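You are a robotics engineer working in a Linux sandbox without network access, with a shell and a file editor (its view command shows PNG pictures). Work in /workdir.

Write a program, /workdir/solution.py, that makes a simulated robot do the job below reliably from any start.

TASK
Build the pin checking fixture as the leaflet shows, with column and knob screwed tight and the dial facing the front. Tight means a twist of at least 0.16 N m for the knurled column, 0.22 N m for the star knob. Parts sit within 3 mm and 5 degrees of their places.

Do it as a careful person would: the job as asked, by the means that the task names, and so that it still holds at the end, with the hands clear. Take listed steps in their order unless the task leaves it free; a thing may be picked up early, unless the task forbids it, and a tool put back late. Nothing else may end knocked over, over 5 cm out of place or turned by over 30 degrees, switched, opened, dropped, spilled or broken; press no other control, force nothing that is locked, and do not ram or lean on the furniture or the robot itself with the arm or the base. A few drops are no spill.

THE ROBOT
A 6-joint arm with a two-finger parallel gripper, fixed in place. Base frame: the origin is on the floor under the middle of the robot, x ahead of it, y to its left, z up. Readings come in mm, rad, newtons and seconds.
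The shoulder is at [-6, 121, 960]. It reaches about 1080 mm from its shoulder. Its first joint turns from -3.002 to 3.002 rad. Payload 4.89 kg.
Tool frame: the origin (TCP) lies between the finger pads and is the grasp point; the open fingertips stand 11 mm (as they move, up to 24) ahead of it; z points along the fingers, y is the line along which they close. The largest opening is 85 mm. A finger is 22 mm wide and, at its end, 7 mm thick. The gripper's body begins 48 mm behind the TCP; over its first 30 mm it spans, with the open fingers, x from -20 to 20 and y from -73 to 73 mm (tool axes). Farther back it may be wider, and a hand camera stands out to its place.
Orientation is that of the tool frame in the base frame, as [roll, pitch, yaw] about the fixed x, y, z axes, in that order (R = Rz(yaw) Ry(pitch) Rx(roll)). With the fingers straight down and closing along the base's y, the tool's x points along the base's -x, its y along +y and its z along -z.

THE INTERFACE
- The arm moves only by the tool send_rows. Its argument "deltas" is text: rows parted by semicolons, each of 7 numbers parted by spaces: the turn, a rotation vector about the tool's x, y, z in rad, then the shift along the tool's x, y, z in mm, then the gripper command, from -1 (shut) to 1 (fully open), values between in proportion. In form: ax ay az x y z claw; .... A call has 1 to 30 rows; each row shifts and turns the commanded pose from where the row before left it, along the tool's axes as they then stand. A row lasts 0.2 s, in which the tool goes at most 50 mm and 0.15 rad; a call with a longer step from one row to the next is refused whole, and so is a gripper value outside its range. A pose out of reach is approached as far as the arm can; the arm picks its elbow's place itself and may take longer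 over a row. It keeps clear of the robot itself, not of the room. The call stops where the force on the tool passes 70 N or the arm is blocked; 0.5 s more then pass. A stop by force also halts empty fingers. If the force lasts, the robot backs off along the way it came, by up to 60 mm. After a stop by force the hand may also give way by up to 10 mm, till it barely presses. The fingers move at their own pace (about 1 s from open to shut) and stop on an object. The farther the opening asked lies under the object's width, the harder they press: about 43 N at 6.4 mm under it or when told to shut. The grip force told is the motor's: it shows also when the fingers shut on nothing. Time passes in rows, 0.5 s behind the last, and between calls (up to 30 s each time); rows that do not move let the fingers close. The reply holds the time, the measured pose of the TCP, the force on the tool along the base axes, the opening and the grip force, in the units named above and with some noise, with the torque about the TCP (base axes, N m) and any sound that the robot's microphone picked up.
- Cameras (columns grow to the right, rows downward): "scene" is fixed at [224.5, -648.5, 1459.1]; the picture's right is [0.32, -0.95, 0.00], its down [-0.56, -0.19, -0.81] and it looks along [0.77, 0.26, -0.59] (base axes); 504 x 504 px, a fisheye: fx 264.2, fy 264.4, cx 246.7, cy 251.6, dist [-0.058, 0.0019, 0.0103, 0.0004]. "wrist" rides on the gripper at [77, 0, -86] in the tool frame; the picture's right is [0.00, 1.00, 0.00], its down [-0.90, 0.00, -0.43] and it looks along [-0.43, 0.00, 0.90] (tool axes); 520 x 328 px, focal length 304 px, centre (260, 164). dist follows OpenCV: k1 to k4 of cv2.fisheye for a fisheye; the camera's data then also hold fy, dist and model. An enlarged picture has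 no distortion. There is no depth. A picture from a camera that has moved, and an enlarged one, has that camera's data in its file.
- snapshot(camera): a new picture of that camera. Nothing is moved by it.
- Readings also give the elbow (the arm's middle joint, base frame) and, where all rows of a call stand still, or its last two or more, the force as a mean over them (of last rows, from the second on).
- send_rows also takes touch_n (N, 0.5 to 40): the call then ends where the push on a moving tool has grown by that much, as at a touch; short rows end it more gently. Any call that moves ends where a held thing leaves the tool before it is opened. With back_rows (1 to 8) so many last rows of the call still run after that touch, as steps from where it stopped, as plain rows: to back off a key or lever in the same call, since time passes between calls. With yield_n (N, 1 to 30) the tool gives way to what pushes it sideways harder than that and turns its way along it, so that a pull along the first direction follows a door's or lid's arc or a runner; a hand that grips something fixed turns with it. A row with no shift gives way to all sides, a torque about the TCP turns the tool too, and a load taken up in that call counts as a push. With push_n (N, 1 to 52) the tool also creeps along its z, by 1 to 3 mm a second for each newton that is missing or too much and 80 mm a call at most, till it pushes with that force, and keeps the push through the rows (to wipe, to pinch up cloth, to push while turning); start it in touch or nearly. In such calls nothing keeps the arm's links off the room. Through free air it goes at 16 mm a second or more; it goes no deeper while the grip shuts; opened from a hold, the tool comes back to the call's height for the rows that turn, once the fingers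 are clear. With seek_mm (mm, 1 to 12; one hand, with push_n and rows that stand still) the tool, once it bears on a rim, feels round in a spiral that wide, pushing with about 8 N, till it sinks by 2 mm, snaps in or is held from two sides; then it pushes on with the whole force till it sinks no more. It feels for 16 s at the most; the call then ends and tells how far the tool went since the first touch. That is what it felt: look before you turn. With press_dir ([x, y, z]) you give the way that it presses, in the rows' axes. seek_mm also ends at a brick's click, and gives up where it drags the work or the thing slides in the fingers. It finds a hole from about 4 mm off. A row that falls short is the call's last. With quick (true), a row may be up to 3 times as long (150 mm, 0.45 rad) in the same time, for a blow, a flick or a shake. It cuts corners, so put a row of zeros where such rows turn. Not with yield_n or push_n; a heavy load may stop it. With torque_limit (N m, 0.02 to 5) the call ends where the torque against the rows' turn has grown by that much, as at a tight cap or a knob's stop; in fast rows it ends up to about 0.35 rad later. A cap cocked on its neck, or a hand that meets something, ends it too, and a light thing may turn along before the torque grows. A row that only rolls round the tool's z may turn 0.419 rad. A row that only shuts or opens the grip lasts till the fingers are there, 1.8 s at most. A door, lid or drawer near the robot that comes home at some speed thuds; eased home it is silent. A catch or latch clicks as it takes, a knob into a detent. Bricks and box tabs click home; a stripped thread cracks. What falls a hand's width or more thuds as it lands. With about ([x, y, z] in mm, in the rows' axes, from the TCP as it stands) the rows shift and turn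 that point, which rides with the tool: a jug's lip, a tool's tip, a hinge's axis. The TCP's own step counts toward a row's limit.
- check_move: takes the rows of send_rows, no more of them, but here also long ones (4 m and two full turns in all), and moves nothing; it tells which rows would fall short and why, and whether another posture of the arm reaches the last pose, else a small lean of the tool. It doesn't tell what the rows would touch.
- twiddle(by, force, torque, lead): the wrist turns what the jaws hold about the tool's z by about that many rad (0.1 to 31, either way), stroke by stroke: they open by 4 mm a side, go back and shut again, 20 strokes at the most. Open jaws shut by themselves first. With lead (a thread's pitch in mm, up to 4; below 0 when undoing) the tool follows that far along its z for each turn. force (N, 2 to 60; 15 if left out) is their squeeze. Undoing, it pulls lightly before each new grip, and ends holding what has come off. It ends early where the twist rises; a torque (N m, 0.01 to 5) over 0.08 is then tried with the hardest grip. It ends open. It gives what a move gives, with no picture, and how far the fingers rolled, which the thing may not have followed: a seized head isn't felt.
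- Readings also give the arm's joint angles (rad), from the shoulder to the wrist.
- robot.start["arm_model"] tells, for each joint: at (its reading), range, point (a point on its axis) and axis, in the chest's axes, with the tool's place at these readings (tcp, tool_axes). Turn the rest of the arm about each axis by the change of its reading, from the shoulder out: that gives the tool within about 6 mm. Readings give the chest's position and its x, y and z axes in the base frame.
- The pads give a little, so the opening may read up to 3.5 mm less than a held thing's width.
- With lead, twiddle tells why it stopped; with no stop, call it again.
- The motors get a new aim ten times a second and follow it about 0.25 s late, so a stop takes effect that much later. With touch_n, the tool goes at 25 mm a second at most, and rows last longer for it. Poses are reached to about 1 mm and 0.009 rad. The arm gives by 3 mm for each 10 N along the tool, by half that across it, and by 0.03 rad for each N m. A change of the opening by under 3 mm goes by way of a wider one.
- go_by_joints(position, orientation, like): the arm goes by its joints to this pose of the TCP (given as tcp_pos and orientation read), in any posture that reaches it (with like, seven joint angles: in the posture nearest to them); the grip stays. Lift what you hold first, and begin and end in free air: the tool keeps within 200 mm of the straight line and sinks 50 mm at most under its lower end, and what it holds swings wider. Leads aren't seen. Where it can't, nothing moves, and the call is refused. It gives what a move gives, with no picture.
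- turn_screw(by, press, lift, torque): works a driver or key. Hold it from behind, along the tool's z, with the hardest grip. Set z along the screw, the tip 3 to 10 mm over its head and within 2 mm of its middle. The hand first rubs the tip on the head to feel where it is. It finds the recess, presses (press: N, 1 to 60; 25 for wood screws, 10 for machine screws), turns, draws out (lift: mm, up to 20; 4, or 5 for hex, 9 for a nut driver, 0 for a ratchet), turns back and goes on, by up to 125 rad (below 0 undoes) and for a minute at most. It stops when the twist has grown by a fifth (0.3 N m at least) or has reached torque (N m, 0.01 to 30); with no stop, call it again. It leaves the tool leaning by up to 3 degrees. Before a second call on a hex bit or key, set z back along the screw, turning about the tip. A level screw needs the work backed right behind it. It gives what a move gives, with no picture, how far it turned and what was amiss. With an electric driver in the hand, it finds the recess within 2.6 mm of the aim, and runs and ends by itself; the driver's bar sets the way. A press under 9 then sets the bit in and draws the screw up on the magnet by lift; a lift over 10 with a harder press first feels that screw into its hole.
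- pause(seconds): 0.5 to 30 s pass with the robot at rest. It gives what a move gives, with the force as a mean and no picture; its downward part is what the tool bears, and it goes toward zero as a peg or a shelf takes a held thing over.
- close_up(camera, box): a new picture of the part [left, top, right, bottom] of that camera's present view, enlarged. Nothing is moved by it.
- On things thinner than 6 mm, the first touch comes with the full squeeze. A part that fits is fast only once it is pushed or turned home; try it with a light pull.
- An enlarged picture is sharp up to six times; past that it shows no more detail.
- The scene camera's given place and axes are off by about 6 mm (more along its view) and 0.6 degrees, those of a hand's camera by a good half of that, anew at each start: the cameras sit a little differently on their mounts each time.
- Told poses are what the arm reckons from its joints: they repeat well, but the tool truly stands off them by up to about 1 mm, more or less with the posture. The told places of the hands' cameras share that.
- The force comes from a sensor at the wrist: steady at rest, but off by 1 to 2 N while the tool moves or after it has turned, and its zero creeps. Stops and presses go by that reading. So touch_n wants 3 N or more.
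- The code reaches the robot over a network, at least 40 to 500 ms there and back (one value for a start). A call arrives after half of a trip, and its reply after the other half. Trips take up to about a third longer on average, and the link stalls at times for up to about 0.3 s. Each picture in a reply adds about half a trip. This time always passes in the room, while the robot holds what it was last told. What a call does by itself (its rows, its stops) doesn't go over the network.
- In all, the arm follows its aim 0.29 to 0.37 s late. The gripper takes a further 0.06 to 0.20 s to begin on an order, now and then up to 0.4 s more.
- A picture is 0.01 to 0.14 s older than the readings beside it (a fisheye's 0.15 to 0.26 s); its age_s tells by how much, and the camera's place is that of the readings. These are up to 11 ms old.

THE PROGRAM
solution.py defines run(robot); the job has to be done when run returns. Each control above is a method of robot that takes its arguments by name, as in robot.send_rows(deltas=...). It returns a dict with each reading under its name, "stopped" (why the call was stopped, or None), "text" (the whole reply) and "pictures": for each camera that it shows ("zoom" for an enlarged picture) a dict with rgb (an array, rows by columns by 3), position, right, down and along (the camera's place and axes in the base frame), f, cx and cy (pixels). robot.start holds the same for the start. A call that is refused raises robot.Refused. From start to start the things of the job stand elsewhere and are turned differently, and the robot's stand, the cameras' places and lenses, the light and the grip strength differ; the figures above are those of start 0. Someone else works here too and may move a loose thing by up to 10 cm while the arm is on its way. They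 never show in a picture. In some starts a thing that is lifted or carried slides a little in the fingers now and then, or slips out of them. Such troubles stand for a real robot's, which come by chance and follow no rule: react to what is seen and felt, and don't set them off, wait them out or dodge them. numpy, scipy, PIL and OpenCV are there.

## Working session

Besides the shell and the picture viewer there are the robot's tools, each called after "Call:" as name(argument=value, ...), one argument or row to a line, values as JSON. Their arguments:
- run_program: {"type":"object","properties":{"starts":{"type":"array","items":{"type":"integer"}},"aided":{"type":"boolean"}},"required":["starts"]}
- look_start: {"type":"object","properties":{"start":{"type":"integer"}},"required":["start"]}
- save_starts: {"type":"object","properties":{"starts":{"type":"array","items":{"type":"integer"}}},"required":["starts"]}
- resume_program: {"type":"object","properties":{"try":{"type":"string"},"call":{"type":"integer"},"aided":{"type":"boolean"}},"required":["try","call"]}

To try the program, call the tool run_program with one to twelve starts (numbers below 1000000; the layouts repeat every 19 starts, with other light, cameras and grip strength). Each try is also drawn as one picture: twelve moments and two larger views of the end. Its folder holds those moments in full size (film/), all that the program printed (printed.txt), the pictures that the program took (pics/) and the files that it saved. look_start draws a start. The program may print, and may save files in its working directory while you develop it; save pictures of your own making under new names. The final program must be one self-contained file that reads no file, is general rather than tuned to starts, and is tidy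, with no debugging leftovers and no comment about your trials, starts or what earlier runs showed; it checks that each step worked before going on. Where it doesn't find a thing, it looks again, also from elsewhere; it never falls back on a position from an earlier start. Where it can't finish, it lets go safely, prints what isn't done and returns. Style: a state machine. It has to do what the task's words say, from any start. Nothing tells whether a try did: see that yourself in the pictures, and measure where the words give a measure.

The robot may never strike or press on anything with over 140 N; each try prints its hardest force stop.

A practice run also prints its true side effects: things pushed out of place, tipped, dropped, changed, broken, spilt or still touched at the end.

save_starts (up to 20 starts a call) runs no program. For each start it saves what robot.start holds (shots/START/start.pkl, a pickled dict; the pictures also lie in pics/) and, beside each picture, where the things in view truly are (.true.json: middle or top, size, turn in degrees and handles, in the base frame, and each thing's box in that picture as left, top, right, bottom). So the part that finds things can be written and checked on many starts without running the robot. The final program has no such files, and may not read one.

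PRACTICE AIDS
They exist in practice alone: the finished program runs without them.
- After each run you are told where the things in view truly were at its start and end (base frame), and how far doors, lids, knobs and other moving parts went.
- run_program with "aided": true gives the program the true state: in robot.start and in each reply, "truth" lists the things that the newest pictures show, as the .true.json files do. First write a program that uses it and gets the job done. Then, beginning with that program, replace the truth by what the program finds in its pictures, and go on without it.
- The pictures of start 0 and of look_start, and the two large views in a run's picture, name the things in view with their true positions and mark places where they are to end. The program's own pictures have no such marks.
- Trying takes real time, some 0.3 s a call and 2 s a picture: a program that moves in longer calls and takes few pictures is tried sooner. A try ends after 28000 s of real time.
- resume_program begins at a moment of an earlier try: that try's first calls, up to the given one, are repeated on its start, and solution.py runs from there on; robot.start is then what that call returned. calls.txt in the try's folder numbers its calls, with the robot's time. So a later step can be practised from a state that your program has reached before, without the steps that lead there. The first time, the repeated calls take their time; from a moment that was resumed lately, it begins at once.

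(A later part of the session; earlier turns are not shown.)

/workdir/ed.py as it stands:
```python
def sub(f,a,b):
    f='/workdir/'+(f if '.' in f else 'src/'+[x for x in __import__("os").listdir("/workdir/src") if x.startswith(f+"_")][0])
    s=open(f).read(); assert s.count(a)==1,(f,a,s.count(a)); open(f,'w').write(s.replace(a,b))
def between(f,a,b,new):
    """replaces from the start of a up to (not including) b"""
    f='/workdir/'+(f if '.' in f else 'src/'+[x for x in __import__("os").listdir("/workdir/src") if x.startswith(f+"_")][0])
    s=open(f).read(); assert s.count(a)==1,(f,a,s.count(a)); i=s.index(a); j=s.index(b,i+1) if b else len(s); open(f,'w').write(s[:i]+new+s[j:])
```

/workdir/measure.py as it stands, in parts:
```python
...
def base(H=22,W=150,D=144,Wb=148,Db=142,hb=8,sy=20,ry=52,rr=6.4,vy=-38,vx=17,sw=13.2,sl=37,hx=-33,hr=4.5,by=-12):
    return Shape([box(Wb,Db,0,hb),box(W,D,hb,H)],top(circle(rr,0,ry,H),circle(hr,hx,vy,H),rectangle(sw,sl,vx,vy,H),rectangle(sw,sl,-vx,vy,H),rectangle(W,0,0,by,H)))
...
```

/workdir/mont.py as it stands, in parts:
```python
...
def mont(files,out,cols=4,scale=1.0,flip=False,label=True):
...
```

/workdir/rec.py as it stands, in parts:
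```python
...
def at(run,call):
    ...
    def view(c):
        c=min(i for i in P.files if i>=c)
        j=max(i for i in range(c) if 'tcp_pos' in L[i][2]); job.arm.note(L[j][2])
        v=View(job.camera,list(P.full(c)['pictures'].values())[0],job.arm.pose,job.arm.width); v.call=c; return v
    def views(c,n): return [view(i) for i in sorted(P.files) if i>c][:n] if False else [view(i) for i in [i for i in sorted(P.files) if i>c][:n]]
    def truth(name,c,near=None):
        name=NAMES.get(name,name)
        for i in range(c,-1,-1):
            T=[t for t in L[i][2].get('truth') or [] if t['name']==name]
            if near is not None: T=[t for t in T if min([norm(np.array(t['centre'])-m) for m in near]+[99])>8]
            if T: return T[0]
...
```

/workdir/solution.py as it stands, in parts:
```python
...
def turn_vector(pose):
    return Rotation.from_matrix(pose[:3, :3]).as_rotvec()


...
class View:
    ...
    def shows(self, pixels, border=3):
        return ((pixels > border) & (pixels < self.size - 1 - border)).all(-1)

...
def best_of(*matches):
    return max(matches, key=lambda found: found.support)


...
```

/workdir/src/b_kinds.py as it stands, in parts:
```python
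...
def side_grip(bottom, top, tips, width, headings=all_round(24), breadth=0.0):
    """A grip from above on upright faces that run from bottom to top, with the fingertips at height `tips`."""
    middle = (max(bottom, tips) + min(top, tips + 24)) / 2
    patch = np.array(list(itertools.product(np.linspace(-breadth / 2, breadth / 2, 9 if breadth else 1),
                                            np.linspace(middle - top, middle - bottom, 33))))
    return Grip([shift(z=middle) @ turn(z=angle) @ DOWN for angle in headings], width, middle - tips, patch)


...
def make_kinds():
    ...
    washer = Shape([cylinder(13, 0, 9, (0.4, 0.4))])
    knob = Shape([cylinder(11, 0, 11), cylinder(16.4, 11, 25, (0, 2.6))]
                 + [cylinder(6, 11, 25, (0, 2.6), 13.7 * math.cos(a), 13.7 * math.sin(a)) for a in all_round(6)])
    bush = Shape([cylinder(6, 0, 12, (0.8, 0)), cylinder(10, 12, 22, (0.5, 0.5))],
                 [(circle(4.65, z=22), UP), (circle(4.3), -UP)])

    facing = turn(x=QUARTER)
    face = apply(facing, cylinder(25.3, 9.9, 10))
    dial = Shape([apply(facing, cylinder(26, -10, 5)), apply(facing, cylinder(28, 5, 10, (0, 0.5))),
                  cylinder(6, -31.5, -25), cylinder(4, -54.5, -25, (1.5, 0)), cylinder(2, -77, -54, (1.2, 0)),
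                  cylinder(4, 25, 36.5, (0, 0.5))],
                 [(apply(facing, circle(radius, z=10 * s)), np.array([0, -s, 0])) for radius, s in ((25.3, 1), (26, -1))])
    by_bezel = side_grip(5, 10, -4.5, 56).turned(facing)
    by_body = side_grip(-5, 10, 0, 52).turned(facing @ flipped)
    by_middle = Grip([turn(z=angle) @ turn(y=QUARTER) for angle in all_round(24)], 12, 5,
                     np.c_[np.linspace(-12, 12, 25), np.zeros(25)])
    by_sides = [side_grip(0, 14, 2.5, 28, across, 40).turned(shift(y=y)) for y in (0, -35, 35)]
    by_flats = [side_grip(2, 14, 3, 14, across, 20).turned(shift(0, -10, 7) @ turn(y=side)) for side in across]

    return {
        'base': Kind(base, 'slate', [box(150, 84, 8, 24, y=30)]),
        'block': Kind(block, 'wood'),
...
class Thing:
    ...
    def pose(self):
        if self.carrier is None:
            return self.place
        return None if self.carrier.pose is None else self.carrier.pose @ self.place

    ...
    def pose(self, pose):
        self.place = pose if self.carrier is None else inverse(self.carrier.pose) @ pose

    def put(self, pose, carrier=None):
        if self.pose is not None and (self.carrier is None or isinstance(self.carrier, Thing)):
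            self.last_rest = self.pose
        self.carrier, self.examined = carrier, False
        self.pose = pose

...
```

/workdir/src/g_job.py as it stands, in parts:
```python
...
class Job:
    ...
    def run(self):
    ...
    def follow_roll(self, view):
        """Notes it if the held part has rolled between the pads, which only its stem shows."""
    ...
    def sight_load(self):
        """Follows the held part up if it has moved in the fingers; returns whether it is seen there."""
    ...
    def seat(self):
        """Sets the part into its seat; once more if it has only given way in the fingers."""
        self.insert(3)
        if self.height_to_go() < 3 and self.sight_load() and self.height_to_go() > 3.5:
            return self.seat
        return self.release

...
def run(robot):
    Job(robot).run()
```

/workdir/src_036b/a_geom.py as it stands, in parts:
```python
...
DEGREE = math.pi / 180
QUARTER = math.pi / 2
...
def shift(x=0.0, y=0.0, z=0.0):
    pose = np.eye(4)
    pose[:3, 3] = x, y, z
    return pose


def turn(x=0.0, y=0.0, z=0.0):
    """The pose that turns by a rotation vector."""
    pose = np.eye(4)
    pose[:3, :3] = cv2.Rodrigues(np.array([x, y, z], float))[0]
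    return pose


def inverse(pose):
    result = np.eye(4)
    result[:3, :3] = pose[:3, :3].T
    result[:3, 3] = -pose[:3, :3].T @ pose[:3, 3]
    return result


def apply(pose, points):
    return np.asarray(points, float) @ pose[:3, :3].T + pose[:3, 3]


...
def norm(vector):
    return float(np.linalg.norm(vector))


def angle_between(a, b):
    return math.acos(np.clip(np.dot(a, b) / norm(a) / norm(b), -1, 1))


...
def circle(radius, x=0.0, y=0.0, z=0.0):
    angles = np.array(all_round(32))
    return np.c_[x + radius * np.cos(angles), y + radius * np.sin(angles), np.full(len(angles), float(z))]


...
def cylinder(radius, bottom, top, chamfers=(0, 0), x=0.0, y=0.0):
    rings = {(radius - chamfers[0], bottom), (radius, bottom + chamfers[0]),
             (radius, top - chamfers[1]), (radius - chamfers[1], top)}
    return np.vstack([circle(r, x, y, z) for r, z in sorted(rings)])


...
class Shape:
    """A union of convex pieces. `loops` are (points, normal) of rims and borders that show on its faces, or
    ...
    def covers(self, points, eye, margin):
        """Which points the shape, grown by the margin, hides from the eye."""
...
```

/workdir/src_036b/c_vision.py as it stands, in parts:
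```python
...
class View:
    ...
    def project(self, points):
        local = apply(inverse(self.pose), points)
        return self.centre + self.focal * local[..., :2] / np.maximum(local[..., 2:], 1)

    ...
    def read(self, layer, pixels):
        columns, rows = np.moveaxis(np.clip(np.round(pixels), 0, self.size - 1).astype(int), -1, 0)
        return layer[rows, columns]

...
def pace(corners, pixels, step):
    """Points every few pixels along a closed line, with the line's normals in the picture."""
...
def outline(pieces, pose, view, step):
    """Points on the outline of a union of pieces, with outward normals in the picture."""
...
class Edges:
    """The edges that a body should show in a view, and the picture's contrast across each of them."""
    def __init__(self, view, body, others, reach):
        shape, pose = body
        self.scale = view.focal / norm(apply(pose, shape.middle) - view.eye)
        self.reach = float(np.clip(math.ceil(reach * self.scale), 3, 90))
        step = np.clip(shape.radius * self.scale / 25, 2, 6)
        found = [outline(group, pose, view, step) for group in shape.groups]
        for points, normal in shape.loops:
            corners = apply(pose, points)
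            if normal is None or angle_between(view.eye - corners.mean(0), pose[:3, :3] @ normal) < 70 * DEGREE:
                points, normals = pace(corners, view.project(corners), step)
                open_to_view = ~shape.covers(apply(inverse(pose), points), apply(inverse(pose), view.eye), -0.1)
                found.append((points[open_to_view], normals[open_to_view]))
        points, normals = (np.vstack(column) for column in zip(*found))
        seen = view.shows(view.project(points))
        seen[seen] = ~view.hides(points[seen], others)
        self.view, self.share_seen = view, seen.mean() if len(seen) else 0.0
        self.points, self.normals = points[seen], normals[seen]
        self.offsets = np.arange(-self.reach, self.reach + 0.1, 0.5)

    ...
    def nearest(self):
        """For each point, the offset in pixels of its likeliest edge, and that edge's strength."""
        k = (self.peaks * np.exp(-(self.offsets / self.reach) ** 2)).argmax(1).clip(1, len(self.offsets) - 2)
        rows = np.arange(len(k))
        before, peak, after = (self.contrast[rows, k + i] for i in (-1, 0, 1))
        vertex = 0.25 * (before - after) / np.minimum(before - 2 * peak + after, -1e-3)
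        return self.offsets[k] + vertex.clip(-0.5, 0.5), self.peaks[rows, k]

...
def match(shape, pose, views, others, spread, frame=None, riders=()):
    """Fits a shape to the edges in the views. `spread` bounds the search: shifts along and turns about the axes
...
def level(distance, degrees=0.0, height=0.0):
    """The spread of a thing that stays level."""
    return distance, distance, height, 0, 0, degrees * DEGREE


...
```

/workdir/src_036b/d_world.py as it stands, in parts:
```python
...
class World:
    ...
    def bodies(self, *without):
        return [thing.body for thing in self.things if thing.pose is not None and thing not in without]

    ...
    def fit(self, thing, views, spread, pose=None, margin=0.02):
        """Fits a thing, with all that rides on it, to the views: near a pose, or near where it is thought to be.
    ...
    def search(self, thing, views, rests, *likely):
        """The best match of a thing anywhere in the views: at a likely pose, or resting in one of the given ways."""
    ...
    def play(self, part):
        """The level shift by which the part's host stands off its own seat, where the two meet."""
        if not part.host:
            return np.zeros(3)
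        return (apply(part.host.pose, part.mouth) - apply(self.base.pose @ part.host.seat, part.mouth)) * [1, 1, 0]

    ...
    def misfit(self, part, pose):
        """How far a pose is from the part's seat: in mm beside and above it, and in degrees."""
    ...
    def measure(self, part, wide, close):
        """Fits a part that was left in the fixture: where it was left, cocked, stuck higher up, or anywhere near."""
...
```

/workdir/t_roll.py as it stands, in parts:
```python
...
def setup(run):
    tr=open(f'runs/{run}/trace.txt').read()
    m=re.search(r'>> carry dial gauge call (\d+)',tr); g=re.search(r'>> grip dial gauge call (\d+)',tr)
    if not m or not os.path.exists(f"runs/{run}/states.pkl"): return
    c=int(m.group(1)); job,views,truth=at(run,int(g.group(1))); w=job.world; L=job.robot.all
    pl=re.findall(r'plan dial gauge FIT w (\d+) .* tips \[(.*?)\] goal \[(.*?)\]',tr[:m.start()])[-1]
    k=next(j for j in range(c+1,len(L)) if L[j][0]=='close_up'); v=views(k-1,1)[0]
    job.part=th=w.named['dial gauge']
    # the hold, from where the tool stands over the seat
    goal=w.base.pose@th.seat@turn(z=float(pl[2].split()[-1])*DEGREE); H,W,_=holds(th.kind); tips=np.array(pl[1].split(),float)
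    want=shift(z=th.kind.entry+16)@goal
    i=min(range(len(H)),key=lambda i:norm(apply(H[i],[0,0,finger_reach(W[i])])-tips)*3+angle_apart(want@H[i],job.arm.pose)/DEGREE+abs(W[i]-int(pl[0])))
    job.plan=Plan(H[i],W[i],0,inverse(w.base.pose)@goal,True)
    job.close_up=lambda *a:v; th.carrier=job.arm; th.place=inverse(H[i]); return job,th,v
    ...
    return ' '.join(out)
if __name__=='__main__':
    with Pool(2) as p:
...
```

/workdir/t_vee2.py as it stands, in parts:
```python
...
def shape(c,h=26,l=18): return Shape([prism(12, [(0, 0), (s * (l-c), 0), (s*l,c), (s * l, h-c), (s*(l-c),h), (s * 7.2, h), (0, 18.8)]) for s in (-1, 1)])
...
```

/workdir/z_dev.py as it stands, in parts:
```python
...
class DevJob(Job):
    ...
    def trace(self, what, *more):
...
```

View /workdir/pics/d.png

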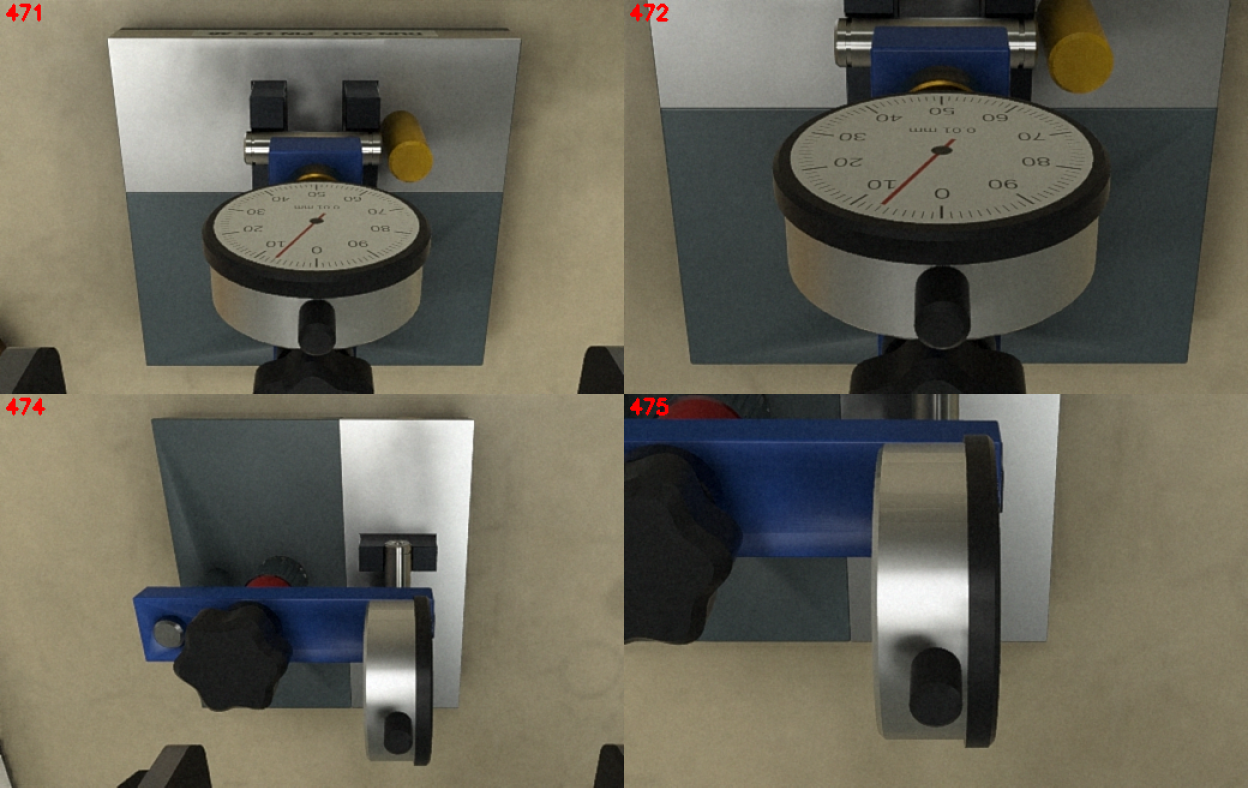

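```bash
cd /workdir && rm -rf src_040 && cp -r src src_040 && cat t_ver.py && python - <<'E'
from ed import sub
sub('src/b_kinds.py',"""                  cylinder(6, -31.5, -25), cylinder(4, -54.5, -25, (1.5, 0)), cylinder(2, -77, -54, (1.2, 0)),
                  cylinder(4, 25, 36.5, (0, 0.5))],
                 [(apply(facing, circle(radius, z=10 * s)), np.array([0, -s, 0])) for radius, s in ((25.3, 1), (26, -1))])
""","""                  cylinder(6, -31.5, -25), cylinder(4, -54.5, -25, (1.5, 0)), cylinder(2, -77, -54, (1.2, 0))],
                 [(apply(facing, circle(radius, z=10 * s)), np.array([0, -s, 0])) for radius, s in ((25.3, 1), (26, -1))],
                 [cylinder(4, 25.8, 36.5, (0, 0.5))])
""")
sub('src/c_vision.py',"""        found = [outline(group, pose, view, step) for group in shape.groups]
        for points, normal in shape.loops:
            corners = apply(pose, points)
            if normal is None or angle_between(view.eye - corners.mean(0), pose[:3, :3] @ normal) < 70 * DEGREE:
                points, normals = pace(corners, view.project(corners), step)
                open_to_view = ~shape.covers(apply(inverse(pose), points), apply(inverse(pose), view.eye), -0.1)
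                found.append((points[open_to_view], normals[open_to_view]))
""","""        found = [outline(group, pose, view, step) for group in shape.groups]
        for points, normal in shape.loops:
            corners = apply(pose, points)
            if normal is None or angle_between(view.eye - corners.mean(0), pose[:3, :3] @ normal) < 70 * DEGREE:
                found.append(pace(corners, view.project(corners), step))
        for k, (points, normals) in enumerate(found[1:], 1):
            open_to_view = ~shape.covers(apply(inverse(pose), points), apply(inverse(pose), view.eye), -0.1)
            found[k] = points[open_to_view], normals[open_to_view]
""")
E
cat > t_dver.py <<'E'
"""the first check of the fitted dial, on recorded pictures"""
from rec import *
import re
from multiprocessing import Pool
def one(run):
    tr=open(f'runs/{run}/trace.txt').read(); m=re.search(r'>> verify dial gauge call (\d+)',tr)
    if not m or not os.path.exists(f'runs/{run}/states.pkl'): return ''
    c=int(m.group(1)); job,views,truth=at(run,c); w=job.world; th=w.named['dial gauge']; V=views(c,4); wide,close=V[::2],V[1::2]
    goal=re.findall(r'plan dial gauge FIT.*goal \[(.*?)\]',tr[:m.start()])[-1].split()
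    th.put(shift(*w.play(th))@w.base.pose@th.seat@turn(z=float(goal[-1])*DEGREE),w.base)
    w.base.pose=w.fit(w.base,wide,level(1.5,1,1)).pose; f=w.measure(th,wide,close); t=truth('dial gauge',V[-1].call)
    return '%s s%.2f %.1f %.1f %.1f (t%d d%.1f)'%(run.split('start')[1],f.support,*w.misfit(th,f.pose),t['tilt'],norm(apply(f.pose,th.kind.shape.middle)-t['centre']))
if __name__=='__main__':
    with Pool(2) as p: print(' | '.join(r for r in p.imap(one,sys.argv[1:]) if r))
E
R=$(cd runs; ls -d 039_* 040_* 036_* 033_start9*); SRC=src_040 OMP_NUM_THREADS=1 python t_dver.py $R; echo; OMP_NUM_THREADS=1 python t_dver.py $R
```

```text
"""python t_ver.py MAXSUPPORT [filter]: recorded verifications with the present measure(), against the truth"""
from rec import *
import re
from multiprocessing import Pool
def cases():
    for d in sorted(glob.glob('runs/0[234]*')):
        if d<'runs/028' or not os.path.exists(d+'/trace.txt') or d.startswith('runs/030'): continue
        lines=open(d+'/trace.txt').read().split('\n'); heads=[(i,int(re.search(r'call (\d+)',l).group(1))) for i,l in enumerate(lines) if l.startswith('>> ')]
        for i,l in enumerate(lines):
            m=re.match(r'   verify s=(\S+) .*\] (.*) misfit',l)
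            if m and float(m.group(1))<float(sys.argv[1]) and all(a in d+m.group(2) for a in sys.argv[2:]) and not lines[i+1].startswith('   verify'):
                nxt=[c for j,c in heads if j>i][0]
                yield os.path.basename(d),m.group(2),nxt,l[10:16]+l[l.index('misfit')+6:]
def one(case):
    run,name,c,l=case
    job,views,truth=at(run,c); w=job.world; th=w.named[name]
    P=sorted(i for i in Player('/workdir/runs/'+run).files if i<=c)[-4:]; V=views(P[0]-1,4)
    th.carrier=w.base; th.place=th.seat; t0=time.time()
    if th.kind.sides==6: return None
    m=w.measure(th,V[::2],V[1::2]); mis=w.misfit(th,m.pose)
    t=truth(name,c,w.lookalikes(th))
    if t is None: return None
    d=norm(apply(m.pose,th.kind.shape.middle)-np.array(t['centre'],float)); tl=tilt(m.pose); dt=abs(tl-t['tilt'])
    if th.kind.reversible: dt=min(dt,abs(180-tl-t['tilt']))
    bad=d>2 or dt>2.5 or not w.sits_well(th,m.pose)
    return '%s %s was %s | s=%.2f misfit %.1f %.1f %.1f | d=%.1f tilt %.0f/%d %.0fs%s'%(run,name,l,m.support,*mis,d,tl,t['tilt'],time.time()-t0,' !' if bad else '')
with Pool(2) as p: R=[r for r in p.map(one,list(cases()),1) if r]
print('\n'.join(r for r in R if r.endswith('!')),len(R),'cases; mean time',np.mean([float(re.search(r'(\d+)s',r.split('|')[-1]).group(1)) for r in R]))
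91 s0.81 0.8 0.8 0.4 (t0 d0.4) | 92 s0.84 0.9 0.2 0.4 (t0 d0.8) | 93 s0.79 0.8 0.7 1.0 (t0 d0.9) | 94 s0.87 0.5 0.8 0.7 (t0 d0.9) | 95 s0.79 0.6 0.9 0.3 (t0 d0.9) | 99 s0.78 1.2 1.4 0.5 (t0 d0.4) | 110 s0.82 0.7 0.5 0.6 (t0 d1.2) | 111 s0.80 0.4 1.1 0.8 (t0 d0.6) | 112 s0.79 0.2 1.3 0.3 (t0 d0.5) | 113 s0.76 0.4 0.9 0.6 (t0 d0.7) | 114 s0.77 1.3 1.5 0.9 (t0 d1.5) | 115 s0.79 1.1 0.3 0.7 (t0 d1.1) | 117 s0.79 0.3 1.3 0.6 (t0 d0.7) | 118 s0.75 0.8 1.3 0.8 (t0 d1.1) | 128 s0.87 1.2 0.9 0.4 (t0 d0.2) | 147 s0.87 0.9 0.2 0.9 (t0 d1.3) | 1000 s0.79 0.6 1.0 0.2 (t0 d0.8) | 1019 s0.74 0.4 0.8 0.9 (t0 d0.3) | 1076 s0.78 0.3 1.0 0.8 (t0 d0.6) | 1095 s0.80 0.5 1.6 0.3 (t0 d0.7) | 1152 s0.83 0.6 0.7 0.6 (t0 d1.2) | 119 s0.80 0.6 0.8 0.3 (t0 d0.5) | 1266 s0.66 61.3 52.0 193.1 (t90 d208.0) | 1304 s0.77 1.2 1.1 1.4 (t0 d1.0) | 120 s0.83 0.1 1.2 0.4 (t0 d0.4) | 121 s0.82 0.7 0.9 75.3 (t0 d0.5) | 122 s0.77 0.2 0.7 0.4 (t0 d0.7) | 123 s0.76 1.0 0.3 0.5 (t0 d1.3) | 124 s0.79 1.0 0.7 0.1 (t0 d1.1) | 125 s0.81 1.1 0.9 0.7 (t0 d0.7) | 127 s0.81 1.3 2.2 0.9 (t0 d1.0) | 129 s0.74 1.0 1.3 0.5 (t0 d0.5) | 130 s0.84 0.6 0.8 0.5 (t0 d0.6) | 131 s0.79 2.7 1.1 5.0 (t0 d1.7) | 132 s0.77 0.7 1.0 0.4 (t0 d0.5) | 133 s0.79 0.7 0.6 0.9 (t0 d0.5)

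91 s0.82 0.7 0.8 0.5 (t0 d0.4) | 92 s0.82 0.8 0.2 0.3 (t0 d0.7) | 93 s0.81 0.4 0.7 1.1 (t0 d0.9) | 94 s0.83 0.5 0.8 0.7 (t0 d0.9) | 95 s0.77 0.7 0.9 0.4 (t0 d0.8) | 99 s0.72 1.7 1.3 4.1 (t0 d1.7) | 110 s0.81 0.7 0.7 0.6 (t0 d1.2) | 111 s0.80 0.4 1.1 0.7 (t0 d0.7) | 112 s0.78 0.1 1.4 0.1 (t0 d0.6) | 113 s0.76 0.4 0.8 0.2 (t0 d0.6) | 114 s0.74 1.3 1.5 0.9 (t0 d1.6) | 115 s0.78 0.7 0.2 0.4 (t0 d1.0) | 117 s0.79 0.3 1.4 0.3 (t0 d0.7) | 118 s0.80 0.3 1.3 0.6 (t0 d0.7) | 128 s0.83 0.9 0.7 0.4 (t0 d0.3) | 147 s0.83 0.2 0.3 0.9 (t0 d0.8) | 1000 s0.77 0.6 0.9 0.2 (t0 d0.7) | 1019 s0.74 0.2 0.7 0.1 (t0 d0.3) | 1076 s0.77 0.4 1.0 0.7 (t0 d0.5) | 1095 s0.78 1.5 1.6 1.3 (t0 d1.2) | 1152 s0.82 0.5 0.8 0.4 (t0 d1.1) | 119 s0.80 0.5 0.7 0.3 (t0 d0.5) | 1266 s0.75 42.7 83.3 236.3 (t90 d269.9) | 1304 s0.74 0.4 1.0 0.6 (t0 d0.8) | 120 s0.80 0.0 1.2 0.3 (t0 d0.4) | 121 s0.82 0.5 0.8 75.3 (t0 d0.5) | 122 s0.78 0.2 0.5 0.5 (t0 d0.8) | 123 s0.78 0.7 0.3 0.4 (t0 d1.4) | 124 s0.79 0.9 0.6 0.3 (t0 d1.0) | 125 s0.80 1.1 0.9 0.7 (t0 d0.7) | 127 s0.75 0.9 2.1 1.1 (t0 d1.0) | 129 s0.75 1.0 1.3 0.4 (t0 d0.5) | 130 s0.83 0.6 0.8 0.5 (t0 d0.5) | 131 s0.78 0.4 1.2 1.0 (t0 d1.2) | 132 s0.77 0.5 0.9 0.4 (t0 d0.7) | 133 s0.77 0.5 0.6 0.8 (t0 d0.4)
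```

```bash
cd /workdir && cat > dbg21.py <<'E'
from rec import *
import re
ims=[]
for run in sys.argv[1:]:
    tr=open(f'runs/{run}/trace.txt').read(); m=re.search(r'>> verify dial gauge call (\d+)',tr)
    c=int(m.group(1)); job,views,truth=at(run,c); w=job.world; th=w.named['dial gauge']; V=views(c,4); wide,close=V[::2],V[1::2]
    th.put(shift(*w.play(th))@w.base.pose@th.seat,w.base); w.base.pose=w.fit(w.base,wide,level(1.5,1,1)).pose
    f=match(*th.body,V,w.bodies(th),(2,2,3,.01,.01,.05))
    for v in close:
        im=cv2.resize((255*(v.image/255)**.7).astype(np.uint8)[...,::-1],None,fx=2,fy=2); e=Edges(v,(th.kind.shape,f.pose),w.bodies(th),0); o,s=e.nearest()
        for p,oo,ss in zip(v.project(e.points),o,s): cv2.circle(im,tuple(np.round(p*2+.5).astype(int)),1,(0,255,0) if abs(oo)<max(1.3,.35*e.scale) and ss>.2 else (0,0,255),-1)
        P=v.project(apply(f.pose,th.kind.shape.points[:64]))*2; x=int(np.clip(P[:,0].mean()-350,0,340)); ims.append(im[:,x:x+700].copy())
mont(ims,'pics/d.png',2,1)
E
OMP_NUM_THREADS=1 python dbg21.py 033_start99 040_start131
```

```text
(no output)
```

View /workdir/pics/d.png

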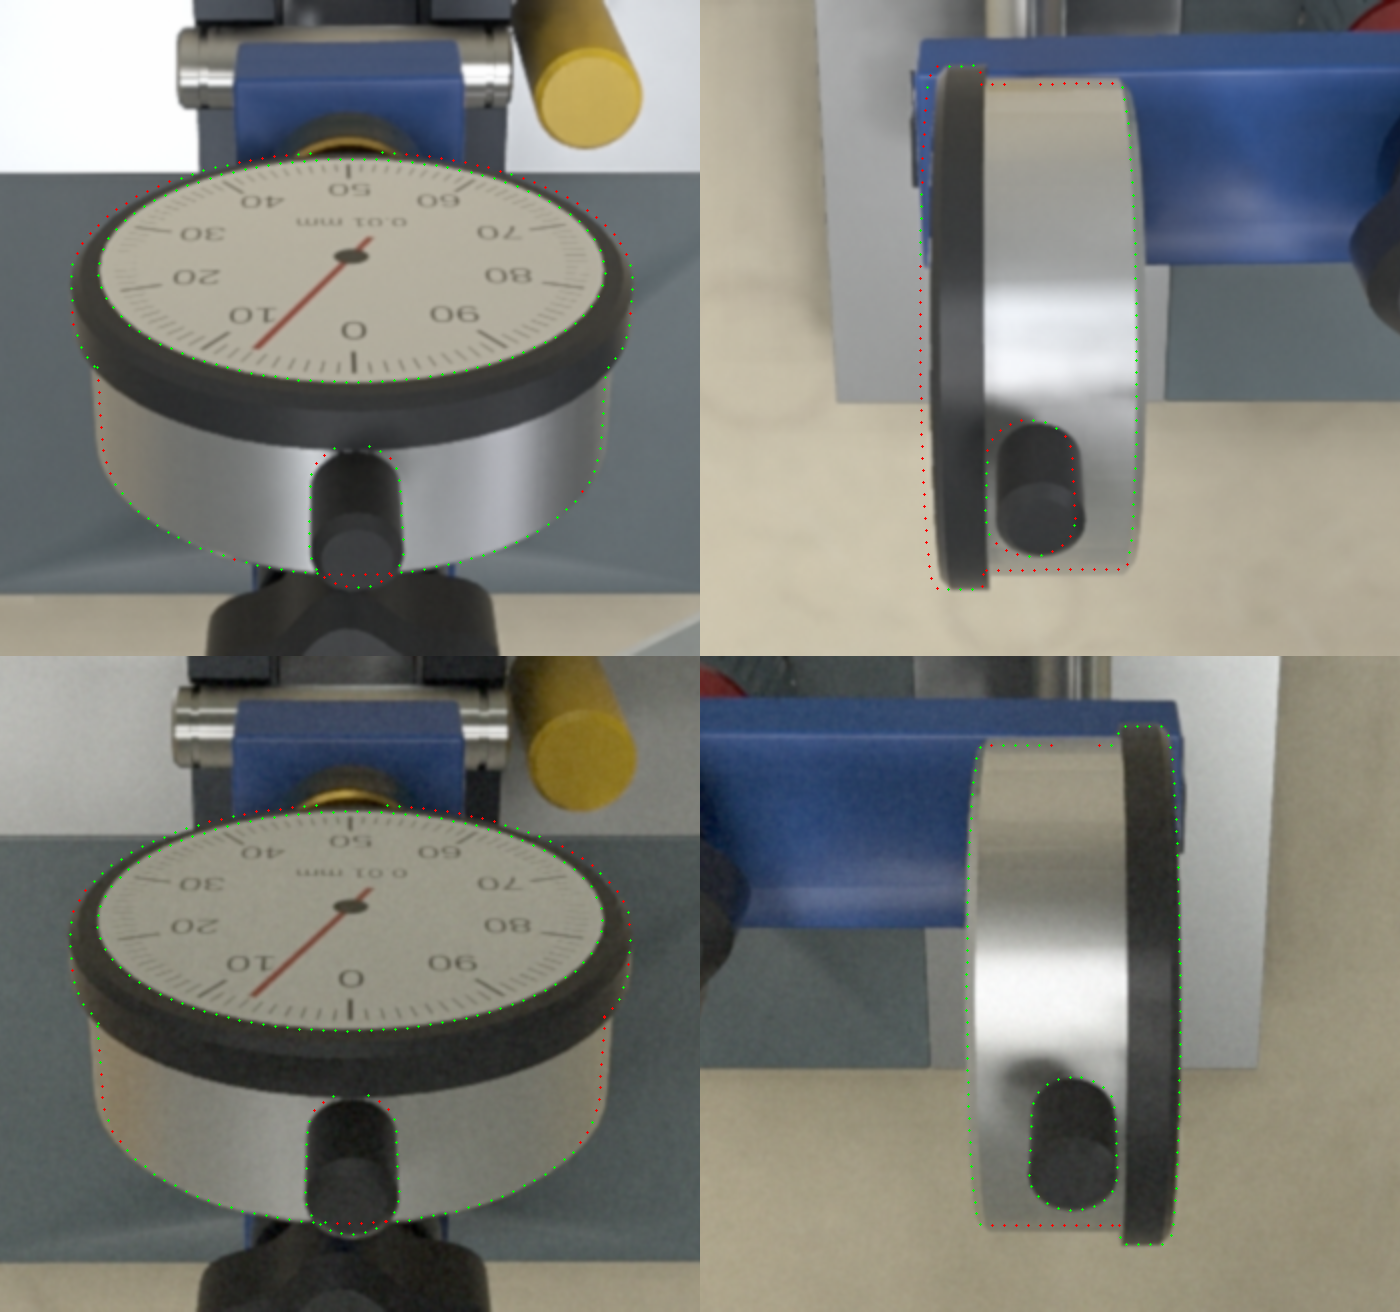

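```bash
cd /workdir && cat > t_dmod.py <<'E'
from rec import *
import re
from t_roll import setup
from multiprocessing import Pool
facing=turn(x=QUARTER)
def model(p):
    return Shape([apply(facing,cylinder(p['r'],-10,p['zb'],(p['cb'],0))),apply(facing,cylinder(p['R'],p['zb'],10,(0,p['cf']))),
        cylinder(6,-31.5,-25),cylinder(4,-54.5,-25,(1.5,0)),cylinder(2,-77,-54,(1.2,0))],
        [(apply(facing,circle(p['face'],z=10)),np.array([0,-1,0])),(apply(facing,circle(p['r']-p['cb'],z=-10)),np.array([0,1,0])),(apply(facing,circle(p['R'],z=p['zb'])),None)],
        [cylinder(p['cr'],p['r']-.2,p['ct'],(0,p['cc']))])
C=[]
for run in '033_start99 040_start131 040_start120 040_start127 039_start1095 036_start114'.split():
    tr=open(f'runs/{run}/trace.txt').read(); m=re.search(r'>> verify dial gauge call (\d+)',tr)
    c=int(m.group(1)); job,views,truth=at(run,c); w=job.world; th=w.named['dial gauge']; V=views(c,4)
    th.put(shift(*w.play(th))@w.base.pose@th.seat,w.base)
    for v in V[1::2]: C.append((v,match(*th.body,[v],w.bodies(th),(2,2,1.5,.01,.01,.05)).pose,w.bodies(th)))
for run in '036_start110 036_start111 036_start128 036_start112 039_start1019 036_start117'.split():
    job,th,v=setup(run); C.append((v,th.pose,job.world.bodies(th)))
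def score(p):
    s=model(p); return np.mean([match(s,pose,[v],o,(1,1,1,.02,.02,.02)).support for v,pose,o in C])
p=dict(r=26.5,cb=1,zb=5,R=28,cf=1.2,face=25.3,cr=4,ct=36.5,cc=.8); best=score(p); print(best)
with Pool(2) as pool:
    for step in (.4,.2):
        for k in p:
            c=[dict(p,**{k:round(p[k]+d*step,2)}) for d in (-1,1)]; s=pool.map(score,c)
            if max(s)>best+.001: best=max(s); p=c[int(np.argmax(s))]
        print(best,p,flush=True)
E
OMP_NUM_THREADS=1 python t_dmod.py
```

```text
0.9301331672403548
0.9489661951859792 {'r': 26.5, 'cb': 0.6, 'zb': 5, 'R': 28, 'cf': 1.2, 'face': 25.3, 'cr': 4, 'ct': 36.5, 'cc': 0.8}
0.9489661951859792 {'r': 26.5, 'cb': 0.6, 'zb': 5, 'R': 28, 'cf': 1.2, 'face': 25.3, 'cr': 4, 'ct': 36.5, 'cc': 0.8}
```

```bash
cd /workdir && python - <<'E'
from ed import sub, between
between('src/b_kinds.py',"    dial = Shape(","    by_bezel",'''    dial = Shape([apply(facing, cylinder(26.5, -10, 5, (0.6, 0))), apply(facing, cylinder(28, 5, 10, (0, 1.2))),
                  cylinder(6, -31.5, -25), cylinder(4, -54.5, -25, (1.5, 0)), cylinder(2, -77, -54, (1.2, 0))],
                 [(apply(facing, circle(radius, z=z)), normal) for radius, z, normal in
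                  ((25.3, 10, np.array([0, -1, 0])), (25.9, -10, np.array([0, 1, 0])), (28, 5, None))],
                 [cylinder(4, 26.3, 36.5, (0, 0.8))])
''')
sub('src/b_kinds.py',"side_grip(-5, 10, 0, 52)","side_grip(-5, 10, 0, 53)")
E
R=$(cd runs; ls -d 039_* 040_* 036_* 033_start9*); OMP_NUM_THREADS=1 python t_dver.py $R; OMP_NUM_THREADS=1 python t_roll.py 036_start110 036_start111 036_start128 036_start147 036_start113 039_start1152 039_start1266 033_start91 027_start26 033_start89; OMP_NUM_THREADS=1 python t_light.py 0 | grep -v 's $'
```

```text
91 s0.91 0.9 0.5 0.3 (t0 d0.2) | 92 s0.93 0.7 0.3 0.2 (t0 d1.0) | 93 s0.90 0.7 0.5 0.8 (t0 d1.0) | 94 s0.84 0.2 0.1 0.4 (t0 d0.9) | 95 s0.84 0.8 0.4 0.5 (t0 d0.5) | 99 s0.83 1.3 0.9 0.7 (t0 d0.4) | 110 s0.84 0.6 0.2 0.4 (t0 d1.3) | 111 s0.90 0.3 0.6 0.6 (t0 d0.7) | 112 s0.83 0.3 0.9 0.3 (t0 d0.6) | 113 s0.90 0.2 0.4 0.2 (t0 d0.8) | 114 s0.80 0.5 1.0 0.4 (t0 d0.9) | 115 s0.86 0.6 0.2 0.3 (t0 d1.1) | 117 s0.86 0.5 0.9 0.5 (t0 d0.4) | 118 s0.91 0.0 0.8 0.5 (t0 d0.6) | 128 s0.88 0.8 0.0 0.2 (t0 d0.9) | 147 s0.90 0.5 0.2 0.6 (t0 d1.2) | 1000 s0.91 0.6 0.4 0.3 (t0 d0.7) | 1019 s0.90 0.3 0.4 0.3 (t0 d0.5) | 1076 s0.96 0.6 0.5 0.3 (t0 d0.7) | 1095 s0.90 0.0 0.9 0.2 (t0 d0.4) | 1152 s0.92 0.6 0.6 0.3 (t0 d1.2) | 119 s0.92 0.6 0.5 0.3 (t0 d0.6) | 1266 s0.15 2.3 1.2 4.0 (t90 d249.4) | 1304 s0.89 0.5 0.5 0.6 (t0 d0.8) | 120 s0.89 0.2 0.8 0.4 (t0 d0.4) | 121 s0.91 0.3 0.4 75.1 (t0 d1.0) | 122 s0.92 0.1 0.3 0.5 (t0 d0.8) | 123 s0.91 0.6 0.2 0.4 (t0 d1.5) | 124 s0.92 1.1 0.3 0.3 (t0 d1.2) | 125 s0.91 0.9 0.4 0.8 (t0 d0.6) | 127 s0.80 0.9 1.6 0.6 (t0 d0.8) | 129 s0.86 0.4 0.6 0.4 (t0 d0.5) | 130 s0.93 0.4 0.4 0.3 (t0 d0.7) | 131 s0.87 1.0 0.6 0.4 (t0 d0.4) | 132 s0.90 0.6 0.4 0.3 (t0 d0.9) | 133 s0.90 0.4 0.2 0.9 (t0 d0.3)
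start110 s=0.62/0.91 mv 0.5 |  0.1(0.91)  0.2(0.91)  0.2(0.91)  0.1(0.90)  1.4(0.94)  1.1(0.92)  1.7(0.92)  1.2(0.94)  1.1(0.80)
start111 s=1.00/1.00 mv 0.0 |  0.5(0.96)  0.6(0.96)  0.6(0.96)  0.5(0.96)  0.5(0.97)  0.5(0.92)  0.5(0.97)  0.6(0.96)  0.6(0.83)
start128 s=1.00/1.00 mv 0.0 |  0.7(0.93)  0.7(0.93)  0.8(0.93)  0.8(0.93)  0.5(0.93)  0.5(0.93)  0.2(0.72)  0.2(0.93)  0.4(0.82)
start147 s=0.35/0.53 mv 0.0 |  2.3(0.96)  2.0(0.96) 13.4(0.82) 23.8(0.81)  0.5(0.94) 28.8(0.51)  0.5(0.95)  0.5(0.94)  3.9(0.50)
start113 s=0.93/0.93 mv 0.0 |  0.1(0.99)  0.0(0.99)  0.0(0.99)  0.1(0.99)  1.2(0.99)  1.2(0.99)  0.6(0.97)  1.0(0.99)  1.2(0.99)
start1152 s=0.85/0.90 mv 0.0 |  0.5(0.97)  0.5(0.97)  0.5(0.97)  0.5(0.97)  7.8(0.87)  1.6(0.89)  9.1(0.77) 10.4(0.85)  2.5(0.92)
start1266 s=0.10/1.00 mv 11.5 |  0.0(0.96)  0.0(0.96)  0.0(0.96)  0.0(0.96)  1.1(0.97)  1.1(0.97)  0.4(0.96)  1.1(0.97)  1.0(0.97)
start91 s=0.29/0.61 mv 5.3 |  0.2(0.95)  0.2(0.95)  0.2(0.95)  0.1(0.96)  0.4(0.96)  0.4(0.96)  3.1(0.86)  0.4(0.96)  0.3(0.96)
start26 s=0.19/0.95 mv 9.6 |  0.0(0.95)  0.0(0.95)  0.0(0.95)  0.1(0.95)  0.8(0.95)  0.9(0.95)  1.7(0.90)  0.8(0.96)  0.8(0.96)
start89 s=0.80/0.78 mv 4.4 |  0.0(0.96)  0.0(0.96)  0.0(0.97)  0.0(0.97)  7.9(0.81)  0.0(0.96)  0.4(0.94)  7.2(0.85)  0.0(0.96)
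036_start115 g1.00 dtint [ 0. -0.] area 0.99 clutter 0.057 28s end stop:WRONG
033_start88 g1.00 dtint [0. 0.] area 1.00 clutter 0.101 50s thick washer:WRONG
033_start89 g1.00 dtint [0. 0.] area 1.00 clutter 0.086 20s left vee block:WRONG
```

```bash
cd /workdir && python - <<'E'
from ed import sub, between
between('src/g_job.py',"    def follow_roll(","    def sight_load(",'''    def follow_roll(self, view):
        """Notes it if the held part has rolled between the pads, which only its stem shows."""
        part = self.part
        stem, body = part.kind.stem
        others = self.world.bodies(part) + [(body, part.pose)]

        def fit(degrees, within):
            spread = (0.3, 0.3, 0.3, 4 * DEGREE, within * DEGREE, 0)
            return match(stem, part.pose @ turn(y=degrees * DEGREE), [view], others, spread, part.pose)

        still, rolled = fit(0, 0.3), best_of(*(fit(degrees, 3) for degrees in range(-20, 21, 5)))
        self.trace('load', still)
        self.trace('load', rolled)
        if rolled.support > max(still.support + 0.2, 0.45):
            part.pose = part.pose @ turn(y=turn_vector(inverse(part.pose) @ rolled.pose)[1])

''')
E
OMP_NUM_THREADS=1 python t_roll.py 036_start110 036_start111 036_start128 036_start147 036_start113 039_start1152 039_start1266 033_start91 027_start26 033_start89 040_start120 040_start125 040_start127 040_start133; ./build.sh;  awk 'length>124{print FNR": "$0}' solution.py
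```

```text
start110 s=0.95/0.95 mv 0.0 |  0.1(0.91)  0.1(0.92)  0.5(0.92)  0.1(0.90)  1.0(0.90)  1.9(0.89) 13.6(0.52)  0.9(0.95)  4.2(0.75)
start111 s=1.00/1.00 mv 0.0 |  0.3(0.96)  0.1(0.96)  0.1(0.96)  0.2(0.96)  0.6(0.97)  1.2(0.94)  0.6(0.97)  0.6(0.96)  1.1(0.97)
start128 s=1.00/1.00 mv 0.0 |  0.9(0.94)  1.1(0.94)  1.1(0.94)  1.0(0.94)  0.3(0.93)  2.0(0.92)  1.0(0.73)  0.2(0.93)  1.4(0.78)
start147 s=1.00/1.00 mv 0.0 |  4.0(0.85)  1.0(0.95)  1.0(0.95)  0.9(0.95)  0.6(0.94)  0.6(0.76)  1.0(0.95)  0.5(0.94) 32.4(0.53)
start113 s=0.98/0.98 mv 0.0 |  0.1(0.99)  0.0(0.99)  0.0(0.99)  0.1(0.99)  1.1(0.99)  1.2(0.99)  0.6(0.97)  1.0(0.99)  1.2(0.99)
start1152 s=0.90/0.92 mv 0.0 |  0.6(0.97)  0.6(0.97)  0.6(0.97)  0.5(0.97)  7.8(0.88)  1.7(0.90)  1.1(0.82) 10.4(0.85)  2.5(0.92)
start1266 s=0.09/0.98 mv 11.6 |  0.0(0.96)  0.0(0.97)  0.0(0.96)  0.0(0.96)  1.1(0.97)  1.1(0.97)  0.5(0.96)  1.2(0.97)  1.0(0.97)
start91 s=0.29/0.82 mv 5.3 |  0.1(0.95)  0.2(0.94)  0.2(0.95)  0.1(0.96)  0.5(0.95)  0.4(0.96)  3.2(0.86)  0.4(0.96)  0.3(0.96)
start26 s=0.17/0.97 mv 9.6 |  0.1(0.95)  0.0(0.95)  0.0(0.95)  0.0(0.95)  1.0(0.95)  0.8(0.96)  1.7(0.90)  0.8(0.96)  0.8(0.96)
start89 s=0.83/0.90 mv 4.4 |  0.0(0.96)  0.0(0.96)  0.0(0.95)  0.0(0.96)  7.9(0.81)  0.0(0.96)  0.7(0.94)  7.2(0.85)  0.0(0.96)
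start120 s=0.89/0.81 mv 0.0 |  0.7(0.95)  0.9(0.94)  0.9(0.94)  0.8(0.94)  1.0(0.97)  1.2(0.97)  0.9(0.90)  1.0(0.97)  0.7(0.97)
start125 s=1.00/1.00 mv 0.0 |  0.0(0.97)  0.1(0.97)  0.0(0.97)  0.0(0.97)  0.3(0.97)  0.2(0.97)  0.3(0.76)  0.3(0.97)  0.2(0.97)
start127 s=0.95/0.95 mv 0.0 |  0.2(0.99)  0.2(0.99)  0.2(0.99)  0.2(0.99)  0.3(0.96)  0.3(0.96)  3.8(0.81)  0.2(0.96)  0.3(0.96)
start133 s=0.90/0.85 mv 0.0 |  2.2(0.96)  0.1(0.93)  0.1(0.93)  0.1(0.93)  2.3(0.96)  2.3(0.96)  2.8(0.95)  2.3(0.96)  2.3(0.95)
138:         return np.vstack([skin(piece, np.clip(np.ptp(piece, axis=0).prod() ** (1 / 3) / 6, 3, 10)) for piece in self.pieces])
749:         painted += list(view.read(view.paints[kind.paint], pixels[view.shows(pixels) & ~behind & ~view.hides(points, others)]))
1115:             best = best_of(best, *(self.settle(part, pose, views) for point in space.leads() for pose in space.poses(point)))
1170:                 if thing is wanted or any(view.paints['bare'][view.silhouette(thing.kind.shape.pieces, thing.pose)].mean() > 0.4
1279:         joints = [self.wrist + 100 * self.pose[:3, 2], self.wrist, self.knuckle, self.knuckle - WRIST_OFFSET * self.sideways]
1443:         gap = min(self.world.gap(cloud, wanted, without), self.world.gap(links, LINK_RADIUS + wanted, without) - LINK_RADIUS)
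1512:         for rest in [kind.rests[0], *(resting(kind.shape, slant) for slant in kind.slants), *kind.rests[1:]] if spots else ():
1530:                 if lean_of(goal @ hold) < 70 * DEGREE and self.crowding(shift(z=3) @ goal @ hold, width + 7, [part]) < math.inf:
```

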